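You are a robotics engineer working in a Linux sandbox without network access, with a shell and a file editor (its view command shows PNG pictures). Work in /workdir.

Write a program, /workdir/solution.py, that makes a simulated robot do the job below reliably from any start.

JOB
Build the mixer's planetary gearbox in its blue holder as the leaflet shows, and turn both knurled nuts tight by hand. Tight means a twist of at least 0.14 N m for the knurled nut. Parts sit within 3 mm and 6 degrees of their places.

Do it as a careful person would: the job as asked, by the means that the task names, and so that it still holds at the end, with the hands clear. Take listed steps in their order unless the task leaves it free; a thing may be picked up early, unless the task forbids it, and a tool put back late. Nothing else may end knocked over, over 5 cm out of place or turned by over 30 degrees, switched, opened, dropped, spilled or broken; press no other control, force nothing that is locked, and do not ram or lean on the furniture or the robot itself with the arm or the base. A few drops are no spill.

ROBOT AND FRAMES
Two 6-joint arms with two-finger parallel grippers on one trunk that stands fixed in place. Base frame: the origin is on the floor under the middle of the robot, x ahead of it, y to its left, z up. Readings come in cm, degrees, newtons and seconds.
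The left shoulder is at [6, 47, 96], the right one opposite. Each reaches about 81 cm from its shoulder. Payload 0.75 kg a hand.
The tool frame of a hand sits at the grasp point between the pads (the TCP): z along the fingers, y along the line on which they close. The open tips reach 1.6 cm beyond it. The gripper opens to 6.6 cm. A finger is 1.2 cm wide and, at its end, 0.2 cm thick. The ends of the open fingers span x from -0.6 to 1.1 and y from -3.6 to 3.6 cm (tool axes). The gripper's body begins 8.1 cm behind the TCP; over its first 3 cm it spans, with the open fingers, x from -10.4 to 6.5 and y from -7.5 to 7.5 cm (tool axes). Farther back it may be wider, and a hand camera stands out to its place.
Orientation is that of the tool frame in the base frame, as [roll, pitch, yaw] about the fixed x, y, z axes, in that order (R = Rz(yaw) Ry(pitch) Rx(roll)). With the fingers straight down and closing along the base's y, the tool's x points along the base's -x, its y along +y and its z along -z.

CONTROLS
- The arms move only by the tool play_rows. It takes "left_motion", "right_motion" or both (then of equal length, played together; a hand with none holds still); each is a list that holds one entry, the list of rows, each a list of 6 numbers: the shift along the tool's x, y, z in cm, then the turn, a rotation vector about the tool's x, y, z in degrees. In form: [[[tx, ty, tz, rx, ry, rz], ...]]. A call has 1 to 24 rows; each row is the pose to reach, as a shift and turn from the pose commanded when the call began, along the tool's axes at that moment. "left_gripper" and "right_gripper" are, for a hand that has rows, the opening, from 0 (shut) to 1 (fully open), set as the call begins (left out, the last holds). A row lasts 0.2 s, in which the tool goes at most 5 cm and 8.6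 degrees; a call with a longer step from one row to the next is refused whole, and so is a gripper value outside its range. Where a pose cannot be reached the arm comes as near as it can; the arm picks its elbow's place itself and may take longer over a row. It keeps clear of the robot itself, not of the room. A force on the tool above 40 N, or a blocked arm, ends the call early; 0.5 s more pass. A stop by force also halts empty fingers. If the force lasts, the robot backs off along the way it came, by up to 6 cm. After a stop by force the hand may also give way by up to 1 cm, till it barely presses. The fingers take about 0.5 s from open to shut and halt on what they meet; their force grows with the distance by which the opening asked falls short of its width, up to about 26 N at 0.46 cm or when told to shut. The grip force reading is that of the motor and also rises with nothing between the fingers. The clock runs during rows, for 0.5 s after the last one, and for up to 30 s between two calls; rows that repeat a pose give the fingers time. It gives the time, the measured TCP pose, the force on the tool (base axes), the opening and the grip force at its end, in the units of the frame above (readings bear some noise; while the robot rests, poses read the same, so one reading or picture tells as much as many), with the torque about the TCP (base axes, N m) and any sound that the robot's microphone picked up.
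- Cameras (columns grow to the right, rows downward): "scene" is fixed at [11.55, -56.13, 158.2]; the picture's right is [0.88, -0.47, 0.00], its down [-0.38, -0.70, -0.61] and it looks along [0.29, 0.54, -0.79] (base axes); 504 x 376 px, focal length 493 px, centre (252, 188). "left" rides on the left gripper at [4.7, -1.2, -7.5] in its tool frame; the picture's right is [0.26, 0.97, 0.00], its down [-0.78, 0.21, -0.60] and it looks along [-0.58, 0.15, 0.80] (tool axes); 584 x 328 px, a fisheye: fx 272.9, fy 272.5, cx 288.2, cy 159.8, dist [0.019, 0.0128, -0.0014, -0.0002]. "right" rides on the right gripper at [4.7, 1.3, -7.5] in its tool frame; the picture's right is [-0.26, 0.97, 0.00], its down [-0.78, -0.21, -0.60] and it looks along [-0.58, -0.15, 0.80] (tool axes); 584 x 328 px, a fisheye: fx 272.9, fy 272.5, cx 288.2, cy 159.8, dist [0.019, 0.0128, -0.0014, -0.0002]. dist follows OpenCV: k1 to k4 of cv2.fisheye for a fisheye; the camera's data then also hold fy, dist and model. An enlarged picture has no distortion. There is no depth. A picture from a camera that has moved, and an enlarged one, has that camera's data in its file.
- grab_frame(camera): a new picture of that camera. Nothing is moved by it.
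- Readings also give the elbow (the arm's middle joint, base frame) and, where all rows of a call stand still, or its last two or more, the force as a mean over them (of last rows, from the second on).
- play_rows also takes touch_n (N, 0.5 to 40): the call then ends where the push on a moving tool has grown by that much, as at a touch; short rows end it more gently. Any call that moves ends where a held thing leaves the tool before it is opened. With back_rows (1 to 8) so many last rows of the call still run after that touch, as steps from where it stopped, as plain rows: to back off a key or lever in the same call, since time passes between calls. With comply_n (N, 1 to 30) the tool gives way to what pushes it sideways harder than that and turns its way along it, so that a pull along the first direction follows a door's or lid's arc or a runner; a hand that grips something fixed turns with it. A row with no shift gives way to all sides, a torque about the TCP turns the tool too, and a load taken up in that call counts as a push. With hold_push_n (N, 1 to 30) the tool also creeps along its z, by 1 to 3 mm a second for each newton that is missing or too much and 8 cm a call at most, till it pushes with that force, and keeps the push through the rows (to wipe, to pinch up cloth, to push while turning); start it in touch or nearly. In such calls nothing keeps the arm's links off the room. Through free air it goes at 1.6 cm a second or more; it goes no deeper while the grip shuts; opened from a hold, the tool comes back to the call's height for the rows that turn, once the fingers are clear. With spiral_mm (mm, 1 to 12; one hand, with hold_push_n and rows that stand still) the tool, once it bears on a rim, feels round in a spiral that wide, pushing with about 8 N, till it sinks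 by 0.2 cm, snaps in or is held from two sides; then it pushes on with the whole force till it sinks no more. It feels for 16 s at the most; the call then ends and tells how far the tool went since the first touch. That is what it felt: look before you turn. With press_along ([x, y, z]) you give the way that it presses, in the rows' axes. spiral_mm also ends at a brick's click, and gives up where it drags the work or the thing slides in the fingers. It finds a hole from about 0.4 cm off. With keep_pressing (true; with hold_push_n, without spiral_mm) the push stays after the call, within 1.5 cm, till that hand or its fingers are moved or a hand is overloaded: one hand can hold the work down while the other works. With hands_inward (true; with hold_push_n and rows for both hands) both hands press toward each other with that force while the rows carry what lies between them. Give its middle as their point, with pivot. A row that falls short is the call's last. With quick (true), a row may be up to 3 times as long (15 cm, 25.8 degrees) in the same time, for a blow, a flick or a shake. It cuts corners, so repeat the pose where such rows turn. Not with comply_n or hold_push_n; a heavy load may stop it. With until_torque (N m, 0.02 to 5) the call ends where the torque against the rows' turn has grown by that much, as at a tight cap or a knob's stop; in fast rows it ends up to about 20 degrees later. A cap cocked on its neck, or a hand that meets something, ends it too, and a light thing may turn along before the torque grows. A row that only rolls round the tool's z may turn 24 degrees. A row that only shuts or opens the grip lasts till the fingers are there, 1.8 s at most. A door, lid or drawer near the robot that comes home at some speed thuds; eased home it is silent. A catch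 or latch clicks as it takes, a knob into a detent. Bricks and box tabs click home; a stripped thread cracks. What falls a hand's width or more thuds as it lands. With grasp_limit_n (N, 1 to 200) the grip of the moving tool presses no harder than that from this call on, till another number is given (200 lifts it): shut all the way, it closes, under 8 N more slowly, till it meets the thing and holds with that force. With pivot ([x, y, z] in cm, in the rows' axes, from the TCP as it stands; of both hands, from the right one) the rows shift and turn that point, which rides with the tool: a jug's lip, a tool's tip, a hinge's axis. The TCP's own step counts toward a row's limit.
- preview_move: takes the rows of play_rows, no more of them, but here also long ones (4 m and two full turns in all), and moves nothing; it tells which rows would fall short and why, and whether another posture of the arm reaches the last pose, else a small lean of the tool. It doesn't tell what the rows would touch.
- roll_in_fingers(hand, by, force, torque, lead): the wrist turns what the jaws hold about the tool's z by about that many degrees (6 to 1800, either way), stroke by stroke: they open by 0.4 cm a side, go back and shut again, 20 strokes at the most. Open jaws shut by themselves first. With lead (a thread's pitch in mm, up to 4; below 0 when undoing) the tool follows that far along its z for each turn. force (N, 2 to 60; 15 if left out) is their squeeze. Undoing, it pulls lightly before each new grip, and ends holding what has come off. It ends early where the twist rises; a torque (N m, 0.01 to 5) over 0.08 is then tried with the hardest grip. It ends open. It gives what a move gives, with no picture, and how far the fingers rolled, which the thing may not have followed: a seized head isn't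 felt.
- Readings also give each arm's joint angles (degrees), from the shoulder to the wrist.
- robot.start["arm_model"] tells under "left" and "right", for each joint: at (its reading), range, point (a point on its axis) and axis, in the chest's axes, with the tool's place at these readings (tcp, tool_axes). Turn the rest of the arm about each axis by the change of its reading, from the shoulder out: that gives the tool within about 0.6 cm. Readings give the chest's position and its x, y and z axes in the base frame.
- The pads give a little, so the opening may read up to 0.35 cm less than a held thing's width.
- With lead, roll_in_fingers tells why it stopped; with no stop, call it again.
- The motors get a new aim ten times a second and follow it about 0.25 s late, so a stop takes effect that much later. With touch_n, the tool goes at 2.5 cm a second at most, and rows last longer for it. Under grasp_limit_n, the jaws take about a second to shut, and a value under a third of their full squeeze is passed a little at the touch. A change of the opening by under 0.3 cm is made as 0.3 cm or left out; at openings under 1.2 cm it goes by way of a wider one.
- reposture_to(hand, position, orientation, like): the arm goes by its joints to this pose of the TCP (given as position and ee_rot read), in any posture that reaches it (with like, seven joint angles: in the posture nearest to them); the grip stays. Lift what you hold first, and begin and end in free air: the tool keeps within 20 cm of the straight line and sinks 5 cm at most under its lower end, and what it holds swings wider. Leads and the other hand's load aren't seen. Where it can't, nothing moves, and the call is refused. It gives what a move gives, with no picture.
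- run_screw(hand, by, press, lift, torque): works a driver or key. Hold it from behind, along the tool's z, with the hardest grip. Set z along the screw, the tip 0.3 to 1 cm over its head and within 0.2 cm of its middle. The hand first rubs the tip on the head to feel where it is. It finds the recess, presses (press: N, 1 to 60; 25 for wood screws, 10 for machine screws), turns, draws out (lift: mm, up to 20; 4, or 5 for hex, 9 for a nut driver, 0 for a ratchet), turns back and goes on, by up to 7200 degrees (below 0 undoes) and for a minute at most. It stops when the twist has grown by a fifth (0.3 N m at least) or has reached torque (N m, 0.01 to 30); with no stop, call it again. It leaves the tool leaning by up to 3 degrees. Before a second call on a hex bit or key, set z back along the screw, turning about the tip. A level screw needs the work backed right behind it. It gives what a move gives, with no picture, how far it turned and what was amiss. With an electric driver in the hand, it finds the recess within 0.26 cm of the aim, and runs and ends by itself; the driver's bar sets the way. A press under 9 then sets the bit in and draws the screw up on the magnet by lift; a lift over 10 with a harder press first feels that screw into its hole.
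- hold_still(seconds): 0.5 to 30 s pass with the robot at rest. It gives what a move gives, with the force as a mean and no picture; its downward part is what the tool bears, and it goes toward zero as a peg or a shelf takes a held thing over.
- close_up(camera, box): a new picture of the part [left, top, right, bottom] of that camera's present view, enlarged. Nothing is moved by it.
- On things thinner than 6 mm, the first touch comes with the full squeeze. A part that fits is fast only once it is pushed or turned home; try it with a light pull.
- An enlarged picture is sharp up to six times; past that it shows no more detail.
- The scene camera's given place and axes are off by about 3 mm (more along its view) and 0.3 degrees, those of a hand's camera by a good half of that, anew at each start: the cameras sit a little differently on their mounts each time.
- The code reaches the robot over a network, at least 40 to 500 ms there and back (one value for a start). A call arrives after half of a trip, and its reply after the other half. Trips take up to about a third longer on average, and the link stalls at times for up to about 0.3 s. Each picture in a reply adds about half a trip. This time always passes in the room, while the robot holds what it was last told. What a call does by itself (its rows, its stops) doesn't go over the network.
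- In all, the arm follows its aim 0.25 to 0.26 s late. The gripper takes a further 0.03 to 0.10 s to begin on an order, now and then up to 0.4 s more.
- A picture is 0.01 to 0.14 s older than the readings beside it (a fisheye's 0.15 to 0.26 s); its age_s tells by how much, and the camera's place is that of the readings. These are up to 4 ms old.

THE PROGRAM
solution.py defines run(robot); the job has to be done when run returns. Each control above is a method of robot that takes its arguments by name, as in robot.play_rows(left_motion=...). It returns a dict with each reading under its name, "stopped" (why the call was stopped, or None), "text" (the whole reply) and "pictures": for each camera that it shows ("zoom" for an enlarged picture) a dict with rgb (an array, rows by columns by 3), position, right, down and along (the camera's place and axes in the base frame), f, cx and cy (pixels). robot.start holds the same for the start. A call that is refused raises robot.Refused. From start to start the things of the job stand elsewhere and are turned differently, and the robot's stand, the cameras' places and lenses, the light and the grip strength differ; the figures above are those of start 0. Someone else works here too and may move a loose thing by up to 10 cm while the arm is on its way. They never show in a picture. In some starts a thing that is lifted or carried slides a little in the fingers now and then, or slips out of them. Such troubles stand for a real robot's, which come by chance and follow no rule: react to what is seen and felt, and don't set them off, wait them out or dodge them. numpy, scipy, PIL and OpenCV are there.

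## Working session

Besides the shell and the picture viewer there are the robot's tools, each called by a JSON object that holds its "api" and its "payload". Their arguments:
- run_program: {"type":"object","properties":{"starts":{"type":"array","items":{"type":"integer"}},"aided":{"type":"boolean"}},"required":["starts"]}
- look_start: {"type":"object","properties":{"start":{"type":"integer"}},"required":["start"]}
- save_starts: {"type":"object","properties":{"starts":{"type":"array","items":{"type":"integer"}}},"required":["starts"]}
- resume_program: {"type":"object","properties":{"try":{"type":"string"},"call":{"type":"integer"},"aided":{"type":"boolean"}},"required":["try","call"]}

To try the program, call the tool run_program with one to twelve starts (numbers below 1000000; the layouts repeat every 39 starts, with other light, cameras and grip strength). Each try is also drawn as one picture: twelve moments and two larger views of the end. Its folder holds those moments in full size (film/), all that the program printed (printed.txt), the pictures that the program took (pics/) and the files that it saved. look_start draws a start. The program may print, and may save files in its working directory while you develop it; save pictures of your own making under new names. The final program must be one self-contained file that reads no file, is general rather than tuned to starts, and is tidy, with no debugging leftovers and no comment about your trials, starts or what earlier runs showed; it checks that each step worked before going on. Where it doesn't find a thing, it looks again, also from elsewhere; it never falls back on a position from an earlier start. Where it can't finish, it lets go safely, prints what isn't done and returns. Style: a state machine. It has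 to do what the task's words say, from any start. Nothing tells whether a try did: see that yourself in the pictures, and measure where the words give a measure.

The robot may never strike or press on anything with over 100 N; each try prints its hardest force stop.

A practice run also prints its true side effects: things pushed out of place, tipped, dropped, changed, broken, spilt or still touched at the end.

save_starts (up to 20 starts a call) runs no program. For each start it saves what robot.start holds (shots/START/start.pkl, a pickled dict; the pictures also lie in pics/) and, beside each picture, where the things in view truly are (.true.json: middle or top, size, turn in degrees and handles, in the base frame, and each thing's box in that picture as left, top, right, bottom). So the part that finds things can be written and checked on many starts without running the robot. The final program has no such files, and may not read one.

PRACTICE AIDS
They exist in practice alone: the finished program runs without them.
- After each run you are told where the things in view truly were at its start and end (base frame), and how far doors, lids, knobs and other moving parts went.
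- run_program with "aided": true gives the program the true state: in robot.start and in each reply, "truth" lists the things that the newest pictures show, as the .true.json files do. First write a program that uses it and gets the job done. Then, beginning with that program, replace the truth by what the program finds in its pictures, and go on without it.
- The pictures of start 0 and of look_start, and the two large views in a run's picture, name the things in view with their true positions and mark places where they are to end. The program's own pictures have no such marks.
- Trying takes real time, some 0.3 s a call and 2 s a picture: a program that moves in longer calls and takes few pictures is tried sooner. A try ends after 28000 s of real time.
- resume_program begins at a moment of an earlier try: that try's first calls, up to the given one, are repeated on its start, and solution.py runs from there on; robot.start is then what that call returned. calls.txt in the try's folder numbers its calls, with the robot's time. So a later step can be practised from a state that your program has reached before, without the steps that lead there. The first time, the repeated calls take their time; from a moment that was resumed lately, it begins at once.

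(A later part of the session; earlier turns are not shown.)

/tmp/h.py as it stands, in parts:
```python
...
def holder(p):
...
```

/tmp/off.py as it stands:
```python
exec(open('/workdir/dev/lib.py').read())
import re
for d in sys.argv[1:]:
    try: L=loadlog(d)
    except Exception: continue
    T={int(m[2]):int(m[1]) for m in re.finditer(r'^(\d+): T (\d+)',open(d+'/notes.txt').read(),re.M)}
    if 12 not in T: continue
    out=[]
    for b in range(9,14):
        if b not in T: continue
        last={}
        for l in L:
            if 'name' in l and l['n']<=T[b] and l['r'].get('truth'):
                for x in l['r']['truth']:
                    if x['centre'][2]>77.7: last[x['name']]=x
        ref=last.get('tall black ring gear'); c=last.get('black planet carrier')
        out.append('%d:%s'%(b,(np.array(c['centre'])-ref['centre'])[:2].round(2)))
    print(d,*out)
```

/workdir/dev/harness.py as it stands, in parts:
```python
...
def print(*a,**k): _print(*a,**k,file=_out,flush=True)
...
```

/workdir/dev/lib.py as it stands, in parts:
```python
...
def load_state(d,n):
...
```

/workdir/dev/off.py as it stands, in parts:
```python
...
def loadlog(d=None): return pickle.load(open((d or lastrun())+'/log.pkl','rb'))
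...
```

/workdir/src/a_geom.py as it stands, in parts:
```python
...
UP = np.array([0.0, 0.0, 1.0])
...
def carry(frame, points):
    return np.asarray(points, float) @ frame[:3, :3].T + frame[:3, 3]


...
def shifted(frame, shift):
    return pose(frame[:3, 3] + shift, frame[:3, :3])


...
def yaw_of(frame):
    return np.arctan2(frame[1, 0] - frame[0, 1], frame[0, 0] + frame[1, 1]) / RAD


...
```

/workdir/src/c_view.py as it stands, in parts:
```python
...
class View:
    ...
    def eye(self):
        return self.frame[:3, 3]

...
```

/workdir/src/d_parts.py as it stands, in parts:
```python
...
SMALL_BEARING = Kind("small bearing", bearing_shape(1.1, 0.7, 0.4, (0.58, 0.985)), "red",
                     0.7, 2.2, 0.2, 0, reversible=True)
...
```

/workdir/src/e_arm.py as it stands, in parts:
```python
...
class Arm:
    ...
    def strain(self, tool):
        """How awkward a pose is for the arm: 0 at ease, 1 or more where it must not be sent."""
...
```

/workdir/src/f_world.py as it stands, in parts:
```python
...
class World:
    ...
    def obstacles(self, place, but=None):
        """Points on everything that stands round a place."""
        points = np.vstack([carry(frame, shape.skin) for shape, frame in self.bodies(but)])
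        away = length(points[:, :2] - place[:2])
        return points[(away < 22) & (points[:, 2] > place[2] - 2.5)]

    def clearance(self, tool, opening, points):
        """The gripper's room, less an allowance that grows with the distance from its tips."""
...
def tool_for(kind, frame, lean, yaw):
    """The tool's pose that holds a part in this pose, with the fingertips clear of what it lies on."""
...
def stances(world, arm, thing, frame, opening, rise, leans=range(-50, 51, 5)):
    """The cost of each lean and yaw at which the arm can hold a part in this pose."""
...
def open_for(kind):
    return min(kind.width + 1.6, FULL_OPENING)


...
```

View /workdir/runs/057_start21/film.png

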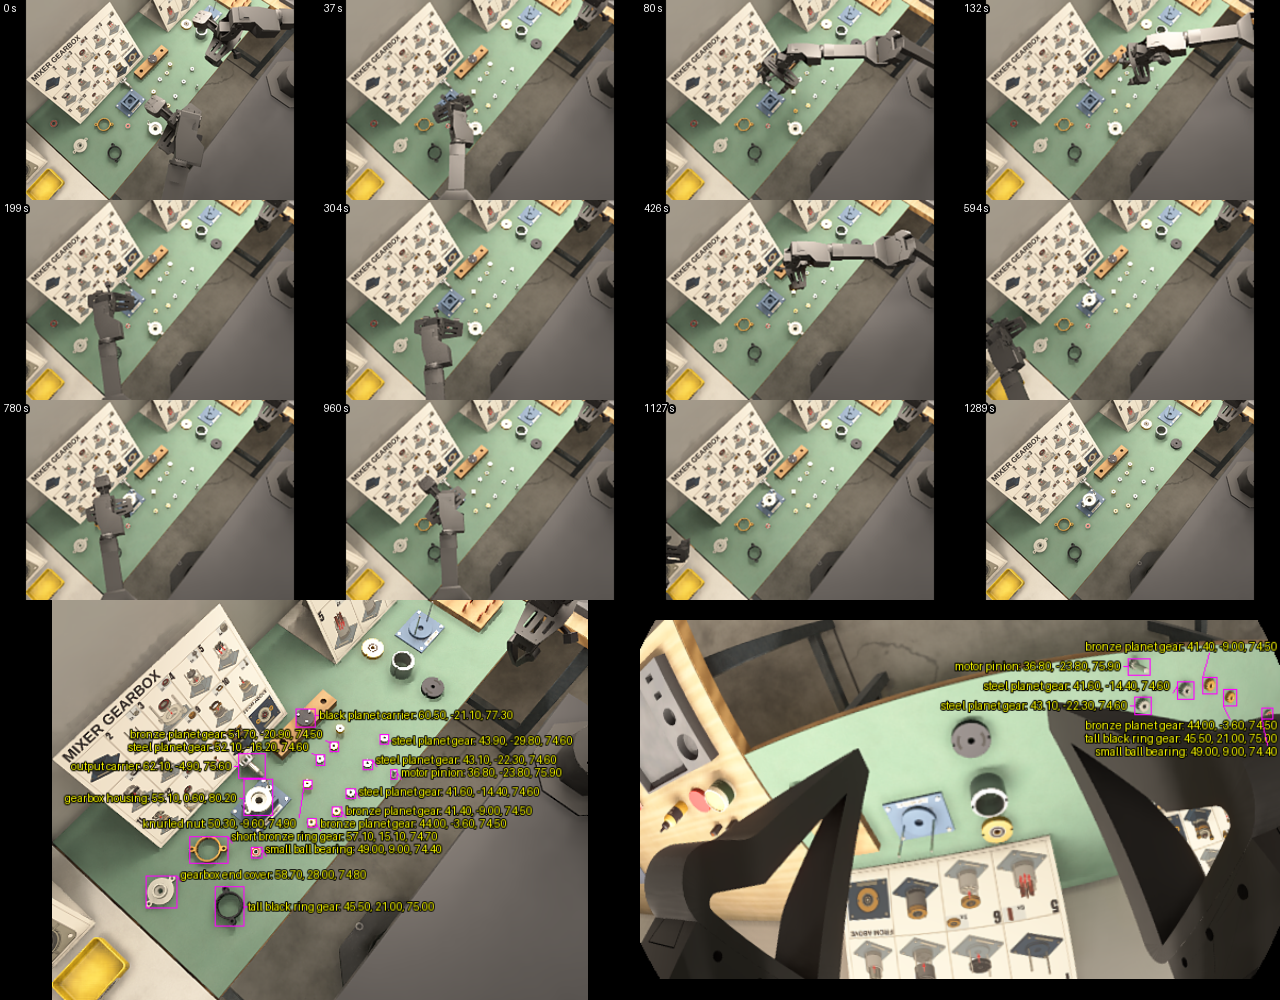

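View /workdir/runs/057_start26/film.png

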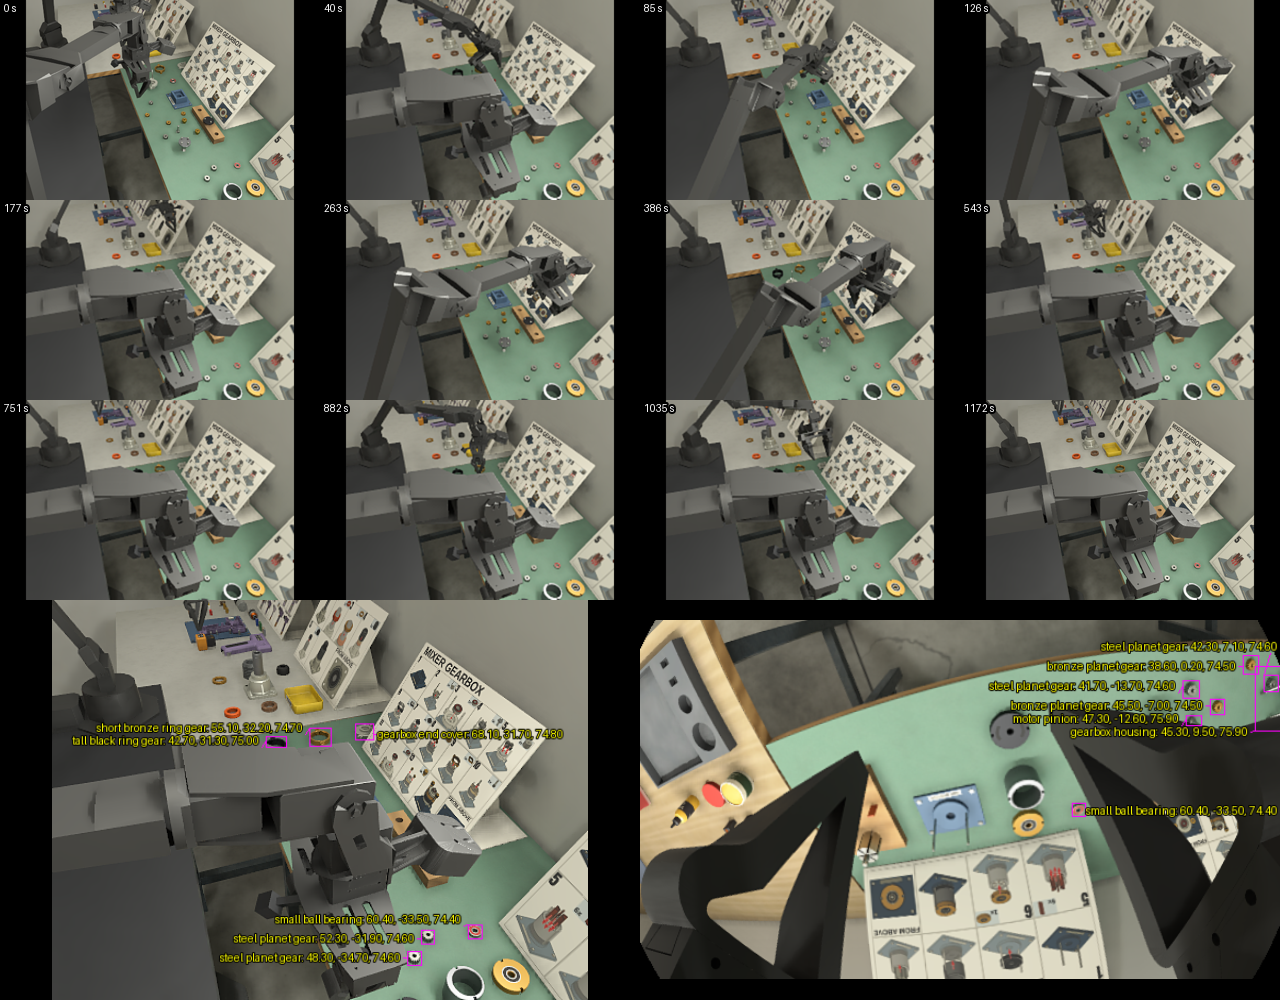

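```bash
cd /workdir; for s in 21 26 24; do echo "== $s"; grep -a -n -B14 -A8 "held thing left the tool; the" runs/057_start$s/notes.txt | grep -av "head pan" | cut -c1-220 | head -40; done; nproc; for s in 20 23 24; do grep -a ": T " runs/057_start$s/notes.txt | tr '\n' ' '; echo; done
```

```text
== 21
281-233: grip 0.79 [-0.   -0.01 -0.04 -0.12  0.05 -0.04]
282-233: seen [ 0.1  -0.04 -1.5  -0.06 -0.64  0.27] over entry 0.30
283-238: down 0.30/0.11/0 -0.00/0.18/-0 -0.30/0.19/-1 -0.48/0.08/0 -0.86/0.04/-1 -1.25/0.02/0 left -0.05
284-239: gearbox 0.67 88 [-0.01  0.01  0.   -0.17 -0.04  0.01]
285-239: grip 0.79 [-0.01 -0.01 -0.01 -0.28  0.06  0.09]
286-239: seen [ 0.04 -0.03  0.06 -0.22 -0.93  0.06] over entry -1.26
287-244: gearbox 0.74 151 [ 0.02  0.02  0.03 -0.12  0.01  0.05]
288-244: placed 0.81 [-0.01  0.03 -0.1   0.05 -0.03 -0.05]
289-244: T 1 992
290-244: == large bearing left -40 160 110 3.00  [74.2  28.76 74.45] 0.00
291-246: locate large bearing 0.83 [ 0.12 -0.01 -0.22  0.02  0.17 -0.  ]
292-249: locate large bearing 0.83 [ 0.01 -0.03 -0.09 -0.17  0.19  0.  ]
293-258: opening 3.07 [-0.02 -0.08  0.28  0.05 -0.09 -0.09]
294-261: grip 0.70 [ 0.06 -0.02 -0.01 -0.01 -0.15  0.  ]
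295:262: !! play_rows ['heard: thud', 'stopped in row 7 (left hand): the held thing left the tool; the commanded pose is now the measured one']
296:insert: stopped in row 7 (left hand): the held thing left the tool; the commanded pose is now the measured one
297-267: lacking ['large bearing']
298-270:   ident 16.8
299-271:   ident 8.4 end cover:0/2.58
300-272:   ident 8.6
301-272:   ident 3.4
302-272: lacking ['large bearing']
303-275:   ident 15.7
304-275:   ident 9.3
== 26
209-189:   ident 2.2 steel planet:0/1.03
210-189:   ident 2.2
211-190:   ident 7.6
212-190:   ident 3.3
213-190:   ident 0.9
214-191:   ident 4.2
215-191:   ident 4.5
216-191:   ident 2.2 steel planet:0/1.08
217-191:   ident 0.9
218-191: == housing left -30 280 100 1.39  [46.9  19.19 77.75] 0.00
219-193: locate housing 0.78 [-0.08  0.04 -0.18 -0.05  0.06 -0.11]
220-196: locate housing 0.75 [ 0.06  0.03  0.1   0.35 -0.33 -0.03]
221-202: opening 5.51 [ 0.07 -0.08  0.02 -0.1  -0.37 -0.45]
222-205: grip 0.70 [-0.01  0.    0.12 -0.17 -0.11  0.35]
223:206: !! play_rows ['heard: thud', 'stopped in row 9 (left hand): the held thing left the tool; the commanded pose is now the measured one']
224:insert: stopped in row 9 (left hand): the held thing left the tool; the commanded pose is now the measured one
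225-211: lacking ['housing']
226-214:   ident 9.8
227-214:   ident 1.8
228-214:   ident 0.9
229-214:   ident 0.9
230-215:   ident 3.4 large bearing:0/1.97
231-216:   ident 5.8
232-216:   ident 2.7
== 24
68-81:   ident 0.9
69-84:   ident 8.9 tall black ring gear:1/2.39
70-85:   ident 8.6 short bronze ring gear:2/1.90
71-85:   ident 5.5
72-86:   ident 6.1
73-86:   ident 1.4
74-87:   ident 6.1
75-87:   ident 3.3
76-87: T 0 305
77-87: STOCK [('black planet carrier', [52.7, -12.4, 76.0], 0)] 19 []
78-87: == housing left -10 110 110 0.26  [47.08 17.48 77.75] 0.00
79-90: locate housing 0.79 [-0.09  0.03 -0.22 -0.1   0.12  0.03]
80-93: locate housing 0.79 [-0.06  0.01 -0.05 -0.04  0.04  0.02]
81-99: opening 5.50 [ 0.17 -0.15  0.3  -0.51 -0.69 -0.33]
82:101: !! play_rows ['stopped in row 6 (left hand): the held thing left the tool; the commanded pose is now the measured one']
83:pick: stopped in row 6 (left hand): the held thing left the tool; the commanded pose is now the measured one
84-106: lacking ['housing']
85-110:   ident 10.0 housing:0/2.83 housing:0/2.83
86-110:   ident 3.2
87-110:   ident 4.5
88-110:   ident 1.7
89-110:   ident 0.9
90-111:   ident 8.7 short bronze ring gear:1/1.82
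91-111:   ident 3.6
2
86: T 0 323 192: T 1 524 231: T 2 607 275: T 3 707 322: T 4 805 359: T 5 887 392: T 6 968 428: T 7 1059 483: T 8 1190 533: T 9 1321 571: T 10 1401 615: T 11 1485 656: T 12 1588 708: T 13 1716 742: T 14 1778 794: T 15 1904 844: T 16 2004 1157: T 17 2822 
84: T 0 304 135: T 1 393 172: T 2 472 221: T 3 586 264: T 4 692 305: T 5 788 340: T 6 872 375: T 7 956 433: T 8 1108 475: T 9 1211 515: T 10 1303 553: T 11 1406 601: T 12 1518 648: T 13 1649 683: T 14 1732 728: T 15 1843 773: T 16 1947 1075: T 17 2905 
87: T 0 305 162: T 1 516 201: T 2 605 267: T 3 735 313: T 4 844 348: T 5 924 382: T 6 1012 421: T 7 1096 487: T 8 1233 528: T 9 1327 577: T 10 1432 612: T 11 1511 647: T 12 1587 706: T 13 1735 763: T 14 1824 816: T 15 1932 877: T 16 2033 1149: T 17 2789 
```

```bash
cd /workdir; cat dev/lib.py; cat /tmp/w2.py; cat /tmp/oc.py; sed -n '/^818/,$p' runs/057_start27/notes.txt | grep -av "head pan" | cut -c1-200 | head -50
```

```text
import sys,glob,pickle,json,os; sys.path.insert(0,'/workdir'); sys.path.insert(0,'/workdir/dev')
from off import *
for _f in sorted(glob.glob('/workdir/src/*.py')): exec(compile(open(_f).read(),_f,'exec'))
def draw(view,bodies,others=(),z=1.0,col=(255,0,0),im=None,gamma=.8):
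    if im is None:
        im=cv2.resize((255*(view.rgb/255.)**gamma).astype(np.uint8),None,fx=z,fy=z,interpolation=cv2.INTER_CUBIC)
    _,px,_=view.edges(bodies,others)
    for u in (px+.5)*z-.5: cv2.circle(im,tuple(np.round(u*16).astype(int)),12,col,-1,cv2.LINE_AA,4)
    return im
def shapefit(build,par,free,obs,prior,rounds=4,verbose=True):
    """obs: list of [view, frame]; fits the free parameters of build(par) and each frame"""
    par=dict(par)
    for it in range(rounds):
        sh=build(par); n=len(free); A=np.eye(n)*4; b=np.zeros(n); ms=[]
        sp=sh.spacing
        for o in obs:
            v,T=o
            f=fit([v],[(sh,T)],T[:3,3],prior,reach=.15 if it<2 else .08); o[1]=T=f.motion@T; ms.append(f.match)
            eye=carry(inverse(T),v.eye); L,_=sh.edges(eye); pts,px,nr=v.edges([(sh,T)])
            if len(pts)<10: continue
            from scipy.spatial import cKDTree
            idx=cKDTree(carry(T,L)).query(pts)[1]
            Jp=np.zeros((len(pts),n))
            for k,name in enumerate(free):
                for e in (1e-4,-1e-4):
                    L2,_=build({**par,name:par[name]+e}).edges(eye)
                    if len(L2)==len(L): Jp[:,k]=((v.project(carry(T,L2[idx]))-px)*nr).sum(1)/e; break
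            Jc=np.einsum('nk,nkj->nj',nr,pixel_rates(v,pts,T[:3,3]))
            w=int(max(3,(.1 if it<rounds-3 else .04)*v.scale(T[:3,3])))
            pl,cl=v.steps_across(px,nr,w); lk=cl*np.exp(-.5*(pl/(w/2.5))**2); lk/=lk.sum(1,keepdims=True)+.2
            W=lk.sum(1); r=(lk*pl).sum(1)
            C=(Jc.T*W)@Jc+np.linalg.inv(prior)*4; B=(Jp.T*W)@Jc
            A+=(Jp.T*W)@Jp-B@np.linalg.solve(C,B.T); b+=Jp.T@r-B@np.linalg.solve(C,Jc.T@r)
        dp=np.linalg.solve(A,b)
        for k,name in enumerate(free): par[name]+=dp[k]
    if verbose: print(' '.join(f'{k}={par[k]:.3f}' for k in free),'match %.2f'%np.mean(ms))
    return par
def loadpic(d,n):
    calls=[int(l.split()[0]) for l in open(d+'/calls.txt') if 'close_up' in l or 'grab_frame' in l]
    fs=sorted([f for f in glob.glob(f'{d}/pics/*.png') if not os.path.basename(f).startswith('000')],key=lambda f:int(os.path.basename(f).split('_')[0]))
    f=fs[calls.index(n)-len(calls)]; c=json.load(open(f[:-4]+'.json')); c={k:(np.array(v) if isinstance(v,list) else v) for k,v in c.items()}
    c['rgb']=cv2.imread(f)[...,::-1].copy(); return c
def logged_views(d,name,least=.5):
    """last fit of each picture whose only body is this kind: [view, frame]"""
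    out={}
    for l in loadlog(d):
        if 'fit' in l and [b[0] for b in l['bodies']]==[name] and l['match']>least: out[l['fit']]=l
    obs=[]
    for n,l in out.items():
        v=View(loadpic(d,n),l['frame']); v.n=n
        g=lambda s:fingers(s) if isinstance(s,float) else (globals()[s].shape if isinstance(globals()[s],Kind) else globals()[s])
        v.blockers=[(g(s),f,gr) for s,f,gr in l['others'] if s is not None]
        obs.append([v,l['motion']@l['bodies'][0][1]])
    return obs
def radial(v,T,z,r0,r1,at=(0,0),least=4,a=np.arange(0,360,4.)):
    r=np.arange(r0,r1,.008)
    P=carry(T,(heading(a)[:,None]*r[None,:,None]+[*at,z]).reshape(-1,3)); px=v.project(P).reshape(len(a),len(r),2)
    S=v.sample(px); g=length(np.diff(S,axis=1)); ok=v.sees(P).reshape(len(a),len(r))[:,1:]
    g=(g*ok).sum(0)/(ok.sum(0)+1e-9); rr=r[1:]-.004
    pk=[i for i in range(1,len(g)-1) if g[i]>g[i-1] and g[i]>=g[i+1] and g[i]>least]
    return ' '.join('%.3f(%d)'%(rr[i]+.004*(g[i-1]-g[i+1])/(g[i-1]-2*g[i]+g[i+1]),g[i]) for i in pk)
def survey_data(d):
    H,S=pickle.load(open(d+'/S.pkl','rb'))
    for s in S:
        v=s['view']=View(loadpic(d,s['n']),s['frame'])
        if s['tool'] is not None: v.blockers.append((fingers(6.6),s['tool'],.06))
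    return H,S
_h=open('/workdir/dev/harness.py').read(); exec(_h[_h.index('KINDS_BY='):_h.index('def show_truth')])
def zooms(runs):
    out=[]
    for d in runs:
        H,S=survey_data(d); 
        allt={(x['name'],tuple(x['centre'])):x for s in S for x in s['truth'] if x['name'] in KINDS_BY}
        for s in S:
            if s['tag']!='zoom': continue
            v=s['view']; x=min(allt.values(),key=lambda x:length(v.project(np.array(x['centre']))-v.size/2))
            out.append((d,H,v,x,list(allt.values())))
    return out

def load_state(d,n):
    import io,types
    class U(pickle.Unpickler):
        def find_class(s,m,name): return globals()[name] if name in globals() and isinstance(globals()[name],type) and m not in('numpy',) and not m.startswith('numpy') else super().find_class(m,name)
        def persistent_load(s,p):
            if p[0]=='robot': return None
            if p[0]=='g': return globals()[p[1]]
            if p[0]=='e': return globals()[p[1]][p[2]]
            return View({**p[2],'rgb':np.zeros((328,584,3) if p[2].get('model')=='fisheye' else (376,504,3),np.uint8)},None,p[2].get('bench'))
    return upgrade(U(open('%s/state_%04d.pkl'%(d,n),'rb')).load()[1])
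exec(_h[_h.index('def upgrade'):_h.index('RESUME=None')])
def zoom_at(d,n,L=None):
    L=L or loadlog(d); l=[l for l in L if l.get('view')==n][-1]; v=View(loadpic(d,n),l['frame'],l['meta']['bench'])
    f=[l for l in L if l.get('fit')==n]
    if f: v.blockers=[(fingers(s),fr,g) for s,fr,g in f[0]['others'] if isinstance(s,float)]
    return v
def note(*a): print(*[('%.2f'%x if isinstance(x,(float,np.floating)) else x) for x in a])
np.set_printoptions(precision=2, suppress=True, linewidth=220)
exec(open('/workdir/dev/lib.py').read())
d=sys.argv[1]; L={l['view']:l for l in loadlog(d) if 'view' in l}
ims=[]
for n in map(int,sys.argv[2:]):
    v=View(loadpic(d,n),None,L[n]['meta']['bench'])
    im=v.rgb.copy(); m=np.zeros_like(im); m[v.colours['green']]=(0,160,0); m[v.colours['bronze']]=(200,150,0); m[v.colours['red']]=(255,0,0); m[v.colours['blue']]=(0,0,255)
    im=cv2.resize(np.hstack([im,m]),(640,320),interpolation=cv2.INTER_AREA); cv2.putText(im,str(n),(5,20),0,.7,(255,0,255),2); ims.append(im)
ims+=[ims[0]*0]*(len(ims)%2)
cv2.imwrite('v/a.png',np.vstack([np.hstack(ims[i:i+2]) for i in range(0,len(ims),2)])[...,::-1])
exec(open('/workdir/dev/lib.py').read())
d,name,lo,hi=sys.argv[1],sys.argv[2],int(sys.argv[3]),int(sys.argv[4])
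for e in loadlog(d):
    if 'r' in e and lo<=e['n']<=hi:
        r=e['r']; xs=[(x['centre'],x['tilt']) for x in r.get('truth') or [] if x['name']==name]
        a=e['args']; rows=len((a.get('right_motion') or a.get('left_motion') or [[]])[0])
        print(e['n'],e['name'][:5],[k[0] for k in a if 'motion' in k],rows,r.get('time_s'),r.get('right_position'),r.get('left_position'),xs[:4])
818: gearbox 0.71 195 [ 0.02  0.08 -0.   -0.38  0.26 -0.15]
818: placed 0.86 [-0.02 -0.07  0.04 -1.07 -0.63 -0.66]
818: T 15 2138
818: == knurled nut right -15 180 220 0.31 ASIDE [48.23 -9.12 74.95] 0.00
823: locate knurled nut 0.77 [ 0.06 -0.02  0.02  0.07  0.37 -0.16]
826: locate knurled nut 0.72 [ 0.02  0.    0.03  0.12  0.04 -0.07]
834: opening 1.87 [-0.01  0.08  0.05 -0.19 -0.09  0.16]
837: grip 0.66 [0.05 0.01 0.02 0.01 0.03 1.09]
839: grip 0.67 [-0.   -0.    0.01 -0.02  0.02 -0.02]
851: set down 1.12/1 0.98/1 0.96/2 0.89/2 0.54/2 0.46/1 0.30/2 0.23/1 -0.01/4 -0.01/6
857: locate knurled nut 0.79 [-0.01 -0.13 -0.02 -0.07  0.34 12.05]
choose: there is no way to bring the small bearing to its place
861: lacking ['small bearing']
866:   ident 2.3 small bearing:0/2.17
866:   ident 0.9
866:   ident 1.0
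867:   ident 2.5 knurled nut:1/0.99
867:   ident 0.9
868:   ident 2.3
868:   ident 0.9
868:   ident 1.0
869:   ident 2.3
869:   ident 0.9
869:   ident 1.1
869:   ident 0.9
870:   ident 0.9
870:   ident 0.8
choose: there is no way to bring the small bearing to its place
874: lacking ['small bearing']
877:   ident 2.4 small bearing:0/2.19
877:   ident 0.9
877:   ident 0.9
878:   ident 2.5 knurled nut:1/1.02
878:   ident 0.9
879:   ident 2.3 small bearing:0/2.12
879:   ident 0.9
879:   ident 0.9
880:   ident 2.5 knurled nut:1/0.91
880:   ident 0.9
880:   ident 1.2
880:   ident 0.9
881:   ident 0.9
881:   ident 0.9
choose: there is no way to bring the small bearing to its place
885: lacking ['small bearing']
888:   ident 2.4 small bearing:0/2.14
888:   ident 0.9
888:   ident 0.9
889:   ident 2.5 knurled nut:1/1.00
889:   ident 0.9
```

```bash
cd /workdir; python3 - <<'P'
import glob,re
for d in sorted(glob.glob('runs/0[3-5]*')):
    try: L=open(d+'/notes.txt',errors='ignore').read().split('\n')
    except: continue
    last=None;n=0
    for l in L:
        if ': == ' in l: last=l; n+=1
        if '!!' in l and 'held thing left' in l: print(d[5:],n,last and last[:90],'|',l[:70])
P
ls runs | awk -F_ '{print $1}' | uniq -c | tail -30 | tr '\n' ' '
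```

```text
030_start1 0 None | 1194: !! play_rows ['stopped in row 13 (left hand): the held thing lef
036_start1 2 1236: == knurled nut right -10 240 0 0.26 | 1404: !! play_rows ['stopped in row 21 (right hand): the held thing le
040_start0 2 126: == large bearing left -40 120 110 4.68  [60.96  3.54 74.45] 0.00 | 140: !! play_rows ['stopped in row 7 (left hand): the held thing left 
040_start8 12 539: == bronze planet left -25 90 110 0.61  [40.09 -1.67 74.45] 0.00 | 555: !! play_rows ['stopped in row 7 (left hand): the held thing left 
042_start39 15 698: == end cover left -15 40 40 2.14 ASIDE [64.1  27.89 74.79] 0.00 | 716: !! play_rows ['stopped in row 10 (left hand): the held thing left
042_start41 9 488: == black planet carrier right -15 80 250 0.31  [ 50.97 -20.17  77.3 ] 0.00 | 503: !! play_rows ['head pan, tilt: [8.5, 51.5]', 'stopped in row 7 (r
042_start58 21 1344: == knurled nut right -10 90 270 0.26  [ 44.7  -12.97  84.19] 0.21 | 1370: !! play_rows ['stopped in row 6 (right hand): the held thing lef
047_start84 2 138: == housing right -10 80 260 0.26  [35.68  2.27 77.75] 0.00 | 160: !! play_rows ['stopped in row 1 (right hand): the held thing left
047_start96 3 241: == output carrier right -35 0 240 1.32  [ 40.16 -19.79  77.  ] 0.00 | 257: !! play_rows ['stopped in row 5 (right hand): the held thing left
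047_start96 14 686: == short bronze ring gear left -20 90 90 0.52  [42.98 35.57 74.7 ] 0.00 | 699: !! play_rows ['stopped in row 7 (left hand): the held thing left 
048_start84 8 378: == steel planet right -10 0 240 0.26  [ 35.26 -20.66  74.6 ] 0.00 | 393: !! play_rows ['stopped in row 5 (right hand): the held thing left
048_start84 19 886: == knurled nut right -15 170 200 0.30  [ 50.72 -22.02  74.95] 0.00 | 899: !! play_rows ['stopped in row 8 (right hand): the held thing left
051_start119 5 253: == output carrier right -15 0 250 0.34  [ 41.11 -38.65  77.  ] 0.00 | 268: !! play_rows ['stopped in row 7 (right hand): the held thing left
051_start120 24 1345: == knurled nut right 55 0 60 4.95  [ 47.09 -11.02  74.93] 87.66 | 1366: !! play_rows ['stopped in row 6 (right hand): the held thing lef
051_start121 15 940: == short bronze ring gear left -10 110 110 0.26  [46.12 28.7  74.7 ] 0.00 | 964: !! play_rows ['stopped in row 6 (left hand): the held thing left 
051_start127 1 87: == black planet carrier right -35 150 180 1.08 ASIDE [ 61.44 -20.67  77.3 ] 0.00 | 104: !! play_rows ['heard: thud', 'stopped in row 8 (right hand): the 
056_start172 7 602: == knurled nut left -30 140 50 0.91  [42.6  -8.67 74.95] 0.00 | 844: !! play_rows ['stopped in row 10 (left hand): the held thing left
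056_start84 1 89: == output carrier right -10 110 0 0.26 ASIDE [44.05 -7.67 77.  ] 0.00 | 105: !! play_rows ['stopped in row 8 (right hand): the held thing left
057_start21 2 244: == large bearing left -40 160 110 3.00  [74.2  28.76 74.45] 0.00 | 262: !! play_rows ['heard: thud', 'stopped in row 7 (left hand): the h
057_start24 1 87: == housing left -10 110 110 0.26  [47.08 17.48 77.75] 0.00 | 101: !! play_rows ['stopped in row 6 (left hand): the held thing left 
057_start26 2 191: == housing left -30 280 100 1.39  [46.9  19.19 77.75] 0.00 | 206: !! play_rows ['heard: thud', 'stopped in row 9 (left hand): the h
      8 025       8 026       1 027       1 028       1 029       1 030       1 031       1 032       1 033       1 034       1 035       1 036       1 037       1 038       1 039       8 040       1 041       8 042       8 046       8 047       8 048       1 049       1 050       8 051       1 052       1 053       1 054       8 055       8 056       8 057 
```

```bash
cd /workdir; python3 /tmp/w2.py runs/057_start26 213 214 215 216 219 220; sed -n '225,262p' runs/057_start26/notes.txt | cut -c1-150
```

```text
211: lacking ['housing']
214:   ident 9.8
214:   ident 1.8
214:   ident 0.9
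214:   ident 0.9
215:   ident 3.4 large bearing:0/1.97
216:   ident 5.8
216:   ident 2.7
216:   ident 1.5
216:   ident 0.9
216:   ident 0.9
217:   ident 1.8
217:   ident 0.9
217:   ident 1.1
217:   ident 0.9
218:   ident 2.8
218:   ident 3.4
218:   ident 0.9
218:   ident 0.9
219:   ident 5.6
219:   ident 2.7 bronze planet:0/0.90
219:   ident 3.9
219:   ident 1.5
219:   ident 0.9
220:   ident 5.5
220:   ident 5.7
220:   ident 0.9
220:   ident 0.7
220: lacking ['housing']
222: block 0.59 188 11.19
223:   ident 0.9
223:   ident 0.9
224:   ident 0.9
225:   ident 3.5
225:   ident 0.9
225: lacking ['housing']
228:   ident 10.2
228:   ident 3.8
```

View /workdir/v/a.png

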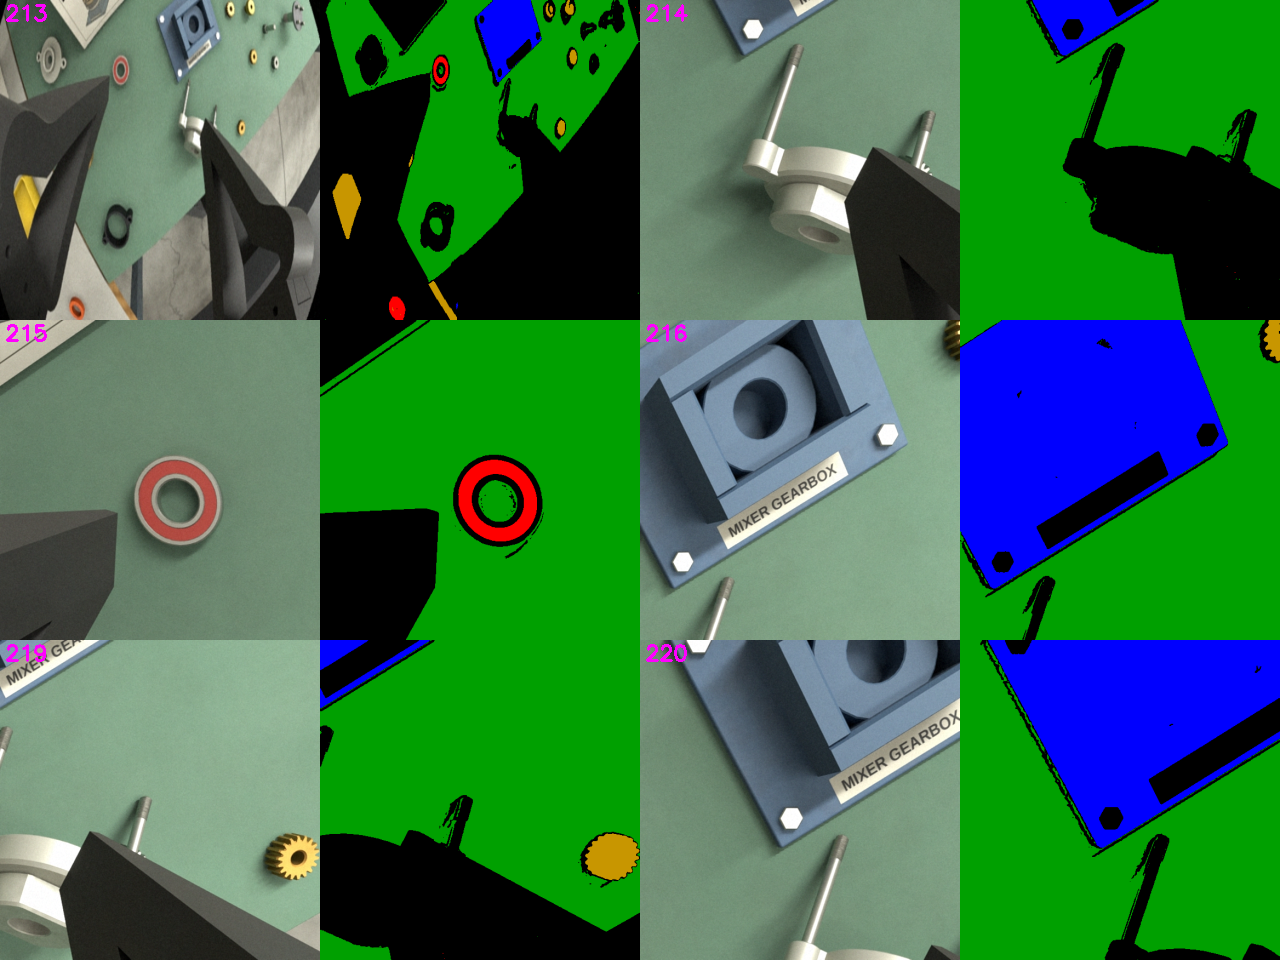

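```bash
cd /workdir; ls runs/057_start27/state*; cat > /tmp/c27.py <<'P'
exec(open('/workdir/dev/lib.py').read())
import time
d='runs/057_start27'
ns=sorted(int(f[-8:-4]) for f in glob.glob(d+'/state_*'))
for n in (ns[0],ns[1],ns[8],ns[-1]):
    job=load_state(d,n); w=job.world
    b=[t for t in w.things if t.kind is SMALL_BEARING][0]
    print(n,len(job.built),b.middle,w.holder[:3,3],yaw_of(w.holder),w.foot)
    for op in (open_for(b.kind),b.kind.width+.8):
      for arm in job.arms:
        arm.correction=np.eye(4); t=time.time()
        c=stances(w,arm,b,b.frame,op,5,range(-70,71,5))
        print('  ',op,arm.name,len(c),sorted([(round(v,1),k) for k,v in c.items()])[:4],round(time.time()-t,1))
P
python3 /tmp/c27.py; python3 - <<'P'
exec(open('/workdir/dev/lib.py').read())
for s in (20,22,23,24,25):
    L=loadlog('runs/057_start%d'%s)
    for h in ('left','right'):
        f=[e['r'][h+'_finger_force'] for e in L if 'r' in e and e['n']>850 and e['r'].get(h+'_finger_force',0)>15]
        if f: print(s,h,len(f),np.percentile(f,[10,50,90]))
P
grep -a "strokes" runs/057_start2[0-5]/notes.txt
```

```text
runs/057_start27/state_0164.pkl
runs/057_start27/state_0199.pkl
runs/057_start27/state_0233.pkl
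runs/057_start27/state_0290.pkl
runs/057_start27/state_0326.pkl
runs/057_start27/state_0368.pkl
runs/057_start27/state_0411.pkl
runs/057_start27/state_0444.pkl
runs/057_start27/state_0497.pkl
runs/057_start27/state_0542.pkl
runs/057_start27/state_0581.pkl
runs/057_start27/state_0633.pkl
runs/057_start27/state_0673.pkl
runs/057_start27/state_0719.pkl
runs/057_start27/state_0765.pkl
runs/057_start27/state_0818.pkl
164 0 [55.32 -4.76 74.35] [50.06  0.39 74.01] -0.07645445583878774 59.655701801971446
   3.8000000000000003 left 0 [] 0.1
   3.8000000000000003 right 0 [] 0.3
   3.0 left 0 [] 0.1
   3.0 right 0 [] 0.2
199 1 [55.32 -4.76 74.35] [50.06  0.39 74.01] -0.07645445583878774 59.655701801971446
   3.8000000000000003 left 0 [] 0.1
   3.8000000000000003 right 0 [] 0.3
   3.0 left 0 [] 0.1
   3.0 right 0 [] 0.3
497 8 [55.32 -4.76 74.35] [50.06  0.39 74.01] -0.07645445583878774 59.655701801971446
   3.8000000000000003 left 0 [] 0.1
   3.8000000000000003 right 0 [] 0.3
   3.0 left 0 [] 0.1
   3.0 right 0 [] 0.3
818 15 [55.32 -4.76 74.35] [50.06  0.39 74.01] -0.07645445583878774 59.655701801971446
   3.8000000000000003 left 0 [] 0.1
   3.8000000000000003 right 0 [] 0.4
   3.0 left 0 [] 0.1
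   3.0 right 0 [] 0.4
20 right 239 [29.  31.9 32.3]
22 left 88 [32.7  33.05 33.4 ]
22 right 233 [30.  32.8 33.3]
23 left 150 [21.5 22.  22.4]
23 right 20 [21.5  22.   22.41]
24 left 157 [30.  32.8 33.4]
24 right 47 [29.62 30.3  32.4 ]
25 right 207 [31.16 32.9  33.4 ]
runs/057_start20/notes.txt:923: strokes right 0 210 120
runs/057_start20/notes.txt:1064: strokes right 0 90 30
runs/057_start20/notes.txt:1188: strokes right 20 110 120
runs/057_start20/notes.txt:1291: strokes right -15 280 30
runs/057_start20/notes.txt:1428: strokes right 10 70 30
runs/057_start22/notes.txt:945: strokes right 30 100 110
runs/057_start22/notes.txt:1058: strokes right -15 270 30
runs/057_start22/notes.txt:1235: strokes right 15 80 30
runs/057_start22/notes.txt:1451: strokes left 25 10 110
runs/057_start22/notes.txt:1557: strokes left -15 120 30
runs/057_start23/notes.txt:818: strokes left 25 10 100
runs/057_start23/notes.txt:938: strokes left -15 130 30
runs/057_start23/notes.txt:1117: strokes left 35 0 90
runs/057_start23/notes.txt:1253: strokes left 25 320 30
runs/057_start24/notes.txt:956: strokes left 5 20 120
runs/057_start24/notes.txt:1069: strokes left -5 120 30
runs/057_start24/notes.txt:1206: strokes left 25 10 110
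runs/057_start24/notes.txt:1320: strokes left -15 120 30
runs/057_start25/notes.txt:931: strokes right 20 100 120
runs/057_start25/notes.txt:1024: strokes right -15 270 30
runs/057_start25/notes.txt:1194: strokes right 10 70 30
runs/057_start25/notes.txt:1294: strokes right 0 200 120
runs/057_start25/notes.txt:1396: strokes right 0 270 30
```

```bash
cd /workdir; cat > /tmp/c27.py <<'P'
exec(open('/workdir/dev/lib.py').read())
d='runs/057_start27'
for n in (164,818):
    job=load_state(d,n); w=job.world
    b=[t for t in w.things if t.kind is SMALL_BEARING][0]; kind=b.kind
    pts=w.obstacles(carry(b.frame,UP*kind.grip),b)
    for op in (3.8,3.0,2.7):
      out=[]
      for arm in job.arms:
        arm.correction=np.eye(4)
        for lean in range(-60,61,5):
          for yaw in range(0,360,10):
            tool=tool_for(kind,b.frame,lean,yaw)
            st=max(arm.strain(tool),arm.strain(shifted(tool,UP*5)))
            if st<1:
                out.append((round(w.clearance(tool,op,pts),2),round(w.clearance(tool,op,pts[:0]),2),arm.name,lean,yaw,round(st,2)))
      print(n,op,sorted(out)[::-1][:5])
      print('   walls only',sorted(out,key=lambda o:-o[1])[:3])
P
python3 /tmp/c27.py; grep -a "small bearing:0" runs/057_start27/notes.txt | head -3; python3 /tmp/w2.py runs/057_start27 863 866 876 877
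```

```text
164 3.8 [(np.float64(-0.07), np.float64(1.62), 'right', 40, 50, np.float64(0.77)), (np.float64(-0.1), np.float64(1.73), 'right', -30, 230, np.float64(0.15)), (np.float64(-0.12), np.float64(1.24), 'right', -25, 260, np.float64(0.89)), (np.float64(-0.12), np.float64(1.11), 'right', 30, 80, np.float64(0.7)), (np.float64(-0.12), np.float64(0.88), 'right', 35, 80, np.float64(0.47))]
   walls only [(np.float64(-0.67), np.float64(2.23), 'right', 20, 30, np.float64(0.86)), (np.float64(-0.44), np.float64(2.23), 'right', 20, 40, np.float64(0.8)), (np.float64(-0.28), np.float64(2.23), 'right', 20, 50, np.float64(0.85))]
164 3.0 [(np.float64(0.0), np.float64(1.82), 'right', 35, 40, np.float64(0.43)), (np.float64(0.0), np.float64(1.64), 'right', 40, 40, np.float64(0.93)), (np.float64(-0.02), np.float64(1.98), 'right', 30, 40, 0.0), (np.float64(-0.05), np.float64(2.13), 'right', 25, 40, np.float64(0.25)), (np.float64(-0.06), np.float64(2.26), 'right', 20, 50, np.float64(0.85))]
   walls only [(np.float64(-0.31), np.float64(2.26), 'right', 20, 30, np.float64(0.86)), (np.float64(-0.07), np.float64(2.26), 'right', 20, 40, np.float64(0.8)), (np.float64(-0.06), np.float64(2.26), 'right', 20, 50, np.float64(0.85))]
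164 2.7 [(np.float64(-0.12), np.float64(2.13), 'right', 25, 50, np.float64(0.3)), (np.float64(-0.12), np.float64(1.65), 'right', 40, 30, np.float64(0.74)), (np.float64(-0.13), np.float64(2.26), 'right', 20, 50, np.float64(0.85)), (np.float64(-0.13), np.float64(2.19), 'right', 20, 60, np.float64(0.99)), (np.float64(-0.13), np.float64(2.13), 'right', 25, 60, np.float64(0.44))]
   walls only [(np.float64(-0.17), np.float64(2.26), 'right', 20, 30, np.float64(0.86)), (np.float64(-0.15), np.float64(2.26), 'right', 20, 40, np.float64(0.8)), (np.float64(-0.13), np.float64(2.26), 'right', 20, 50, np.float64(0.85))]
818 3.8 [(np.float64(-0.12), np.float64(1.24), 'right', -25, 260, np.float64(0.89)), (np.float64(-0.12), np.float64(1.11), 'right', 30, 80, np.float64(0.7)), (np.float64(-0.12), np.float64(1.01), 'right', -30, 260, np.float64(0.59)), (np.float64(-0.12), np.float64(0.88), 'right', 35, 80, np.float64(0.47)), (np.float64(-0.12), np.float64(0.73), 'right', -35, 260, np.float64(0.39))]
   walls only [(np.float64(-1.63), np.float64(2.23), 'right', 20, 30, np.float64(0.86)), (np.float64(-1.47), np.float64(2.23), 'right', 20, 40, np.float64(0.8)), (np.float64(-1.1), np.float64(2.23), 'right', 20, 50, np.float64(0.85))]
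818 3.0 [(np.float64(-0.11), np.float64(-0.01), 'right', 40, 90, np.float64(0.91)), (np.float64(-0.12), np.float64(0.0), 'right', -35, 270, np.float64(0.97)), (np.float64(-0.17), np.float64(1.64), 'right', 40, 60, np.float64(0.38)), (np.float64(-0.18), np.float64(1.82), 'right', 35, 70, np.float64(0.07)), (np.float64(-0.18), np.float64(1.75), 'right', -30, 240, 0.0)]
   walls only [(np.float64(-1.46), np.float64(2.26), 'right', 20, 30, np.float64(0.86)), (np.float64(-1.15), np.float64(2.26), 'right', 20, 40, np.float64(0.8)), (np.float64(-0.77), np.float64(2.26), 'right', 20, 50, np.float64(0.85))]
818 2.7 [(np.float64(-0.13), np.float64(1.83), 'right', 35, 60, np.float64(0.05)), (np.float64(-0.13), np.float64(1.76), 'right', -30, 240, 0.0), (np.float64(-0.13), np.float64(1.56), 'right', -35, 240, np.float64(0.12)), (np.float64(-0.14), np.float64(1.65), 'right', 40, 60, np.float64(0.38)), (np.float64(-0.14), np.float64(-0.01), 'right', 40, 90, np.float64(0.91))]
   walls only [(np.float64(-1.43), np.float64(2.26), 'right', 20, 30, np.float64(0.86)), (np.float64(-1.01), np.float64(2.26), 'right', 20, 40, np.float64(0.8)), (np.float64(-0.69), np.float64(2.26), 'right', 20, 50, np.float64(0.85))]
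49:   ident 2.4 small bearing:0/2.12
90:   ident 2.4 small bearing:0/2.26
144:   ident 2.4 small bearing:0/2.31Traceback (most recent call last):
  File "/tmp/w2.py", line 5, in <module>
    v=View(loadpic(d,n),None,L[n]['meta']['bench'])
           ~~~~~~~^^^^^
  File "<string>", line 41, in loadpic
ValueError: 863 is not in list
```

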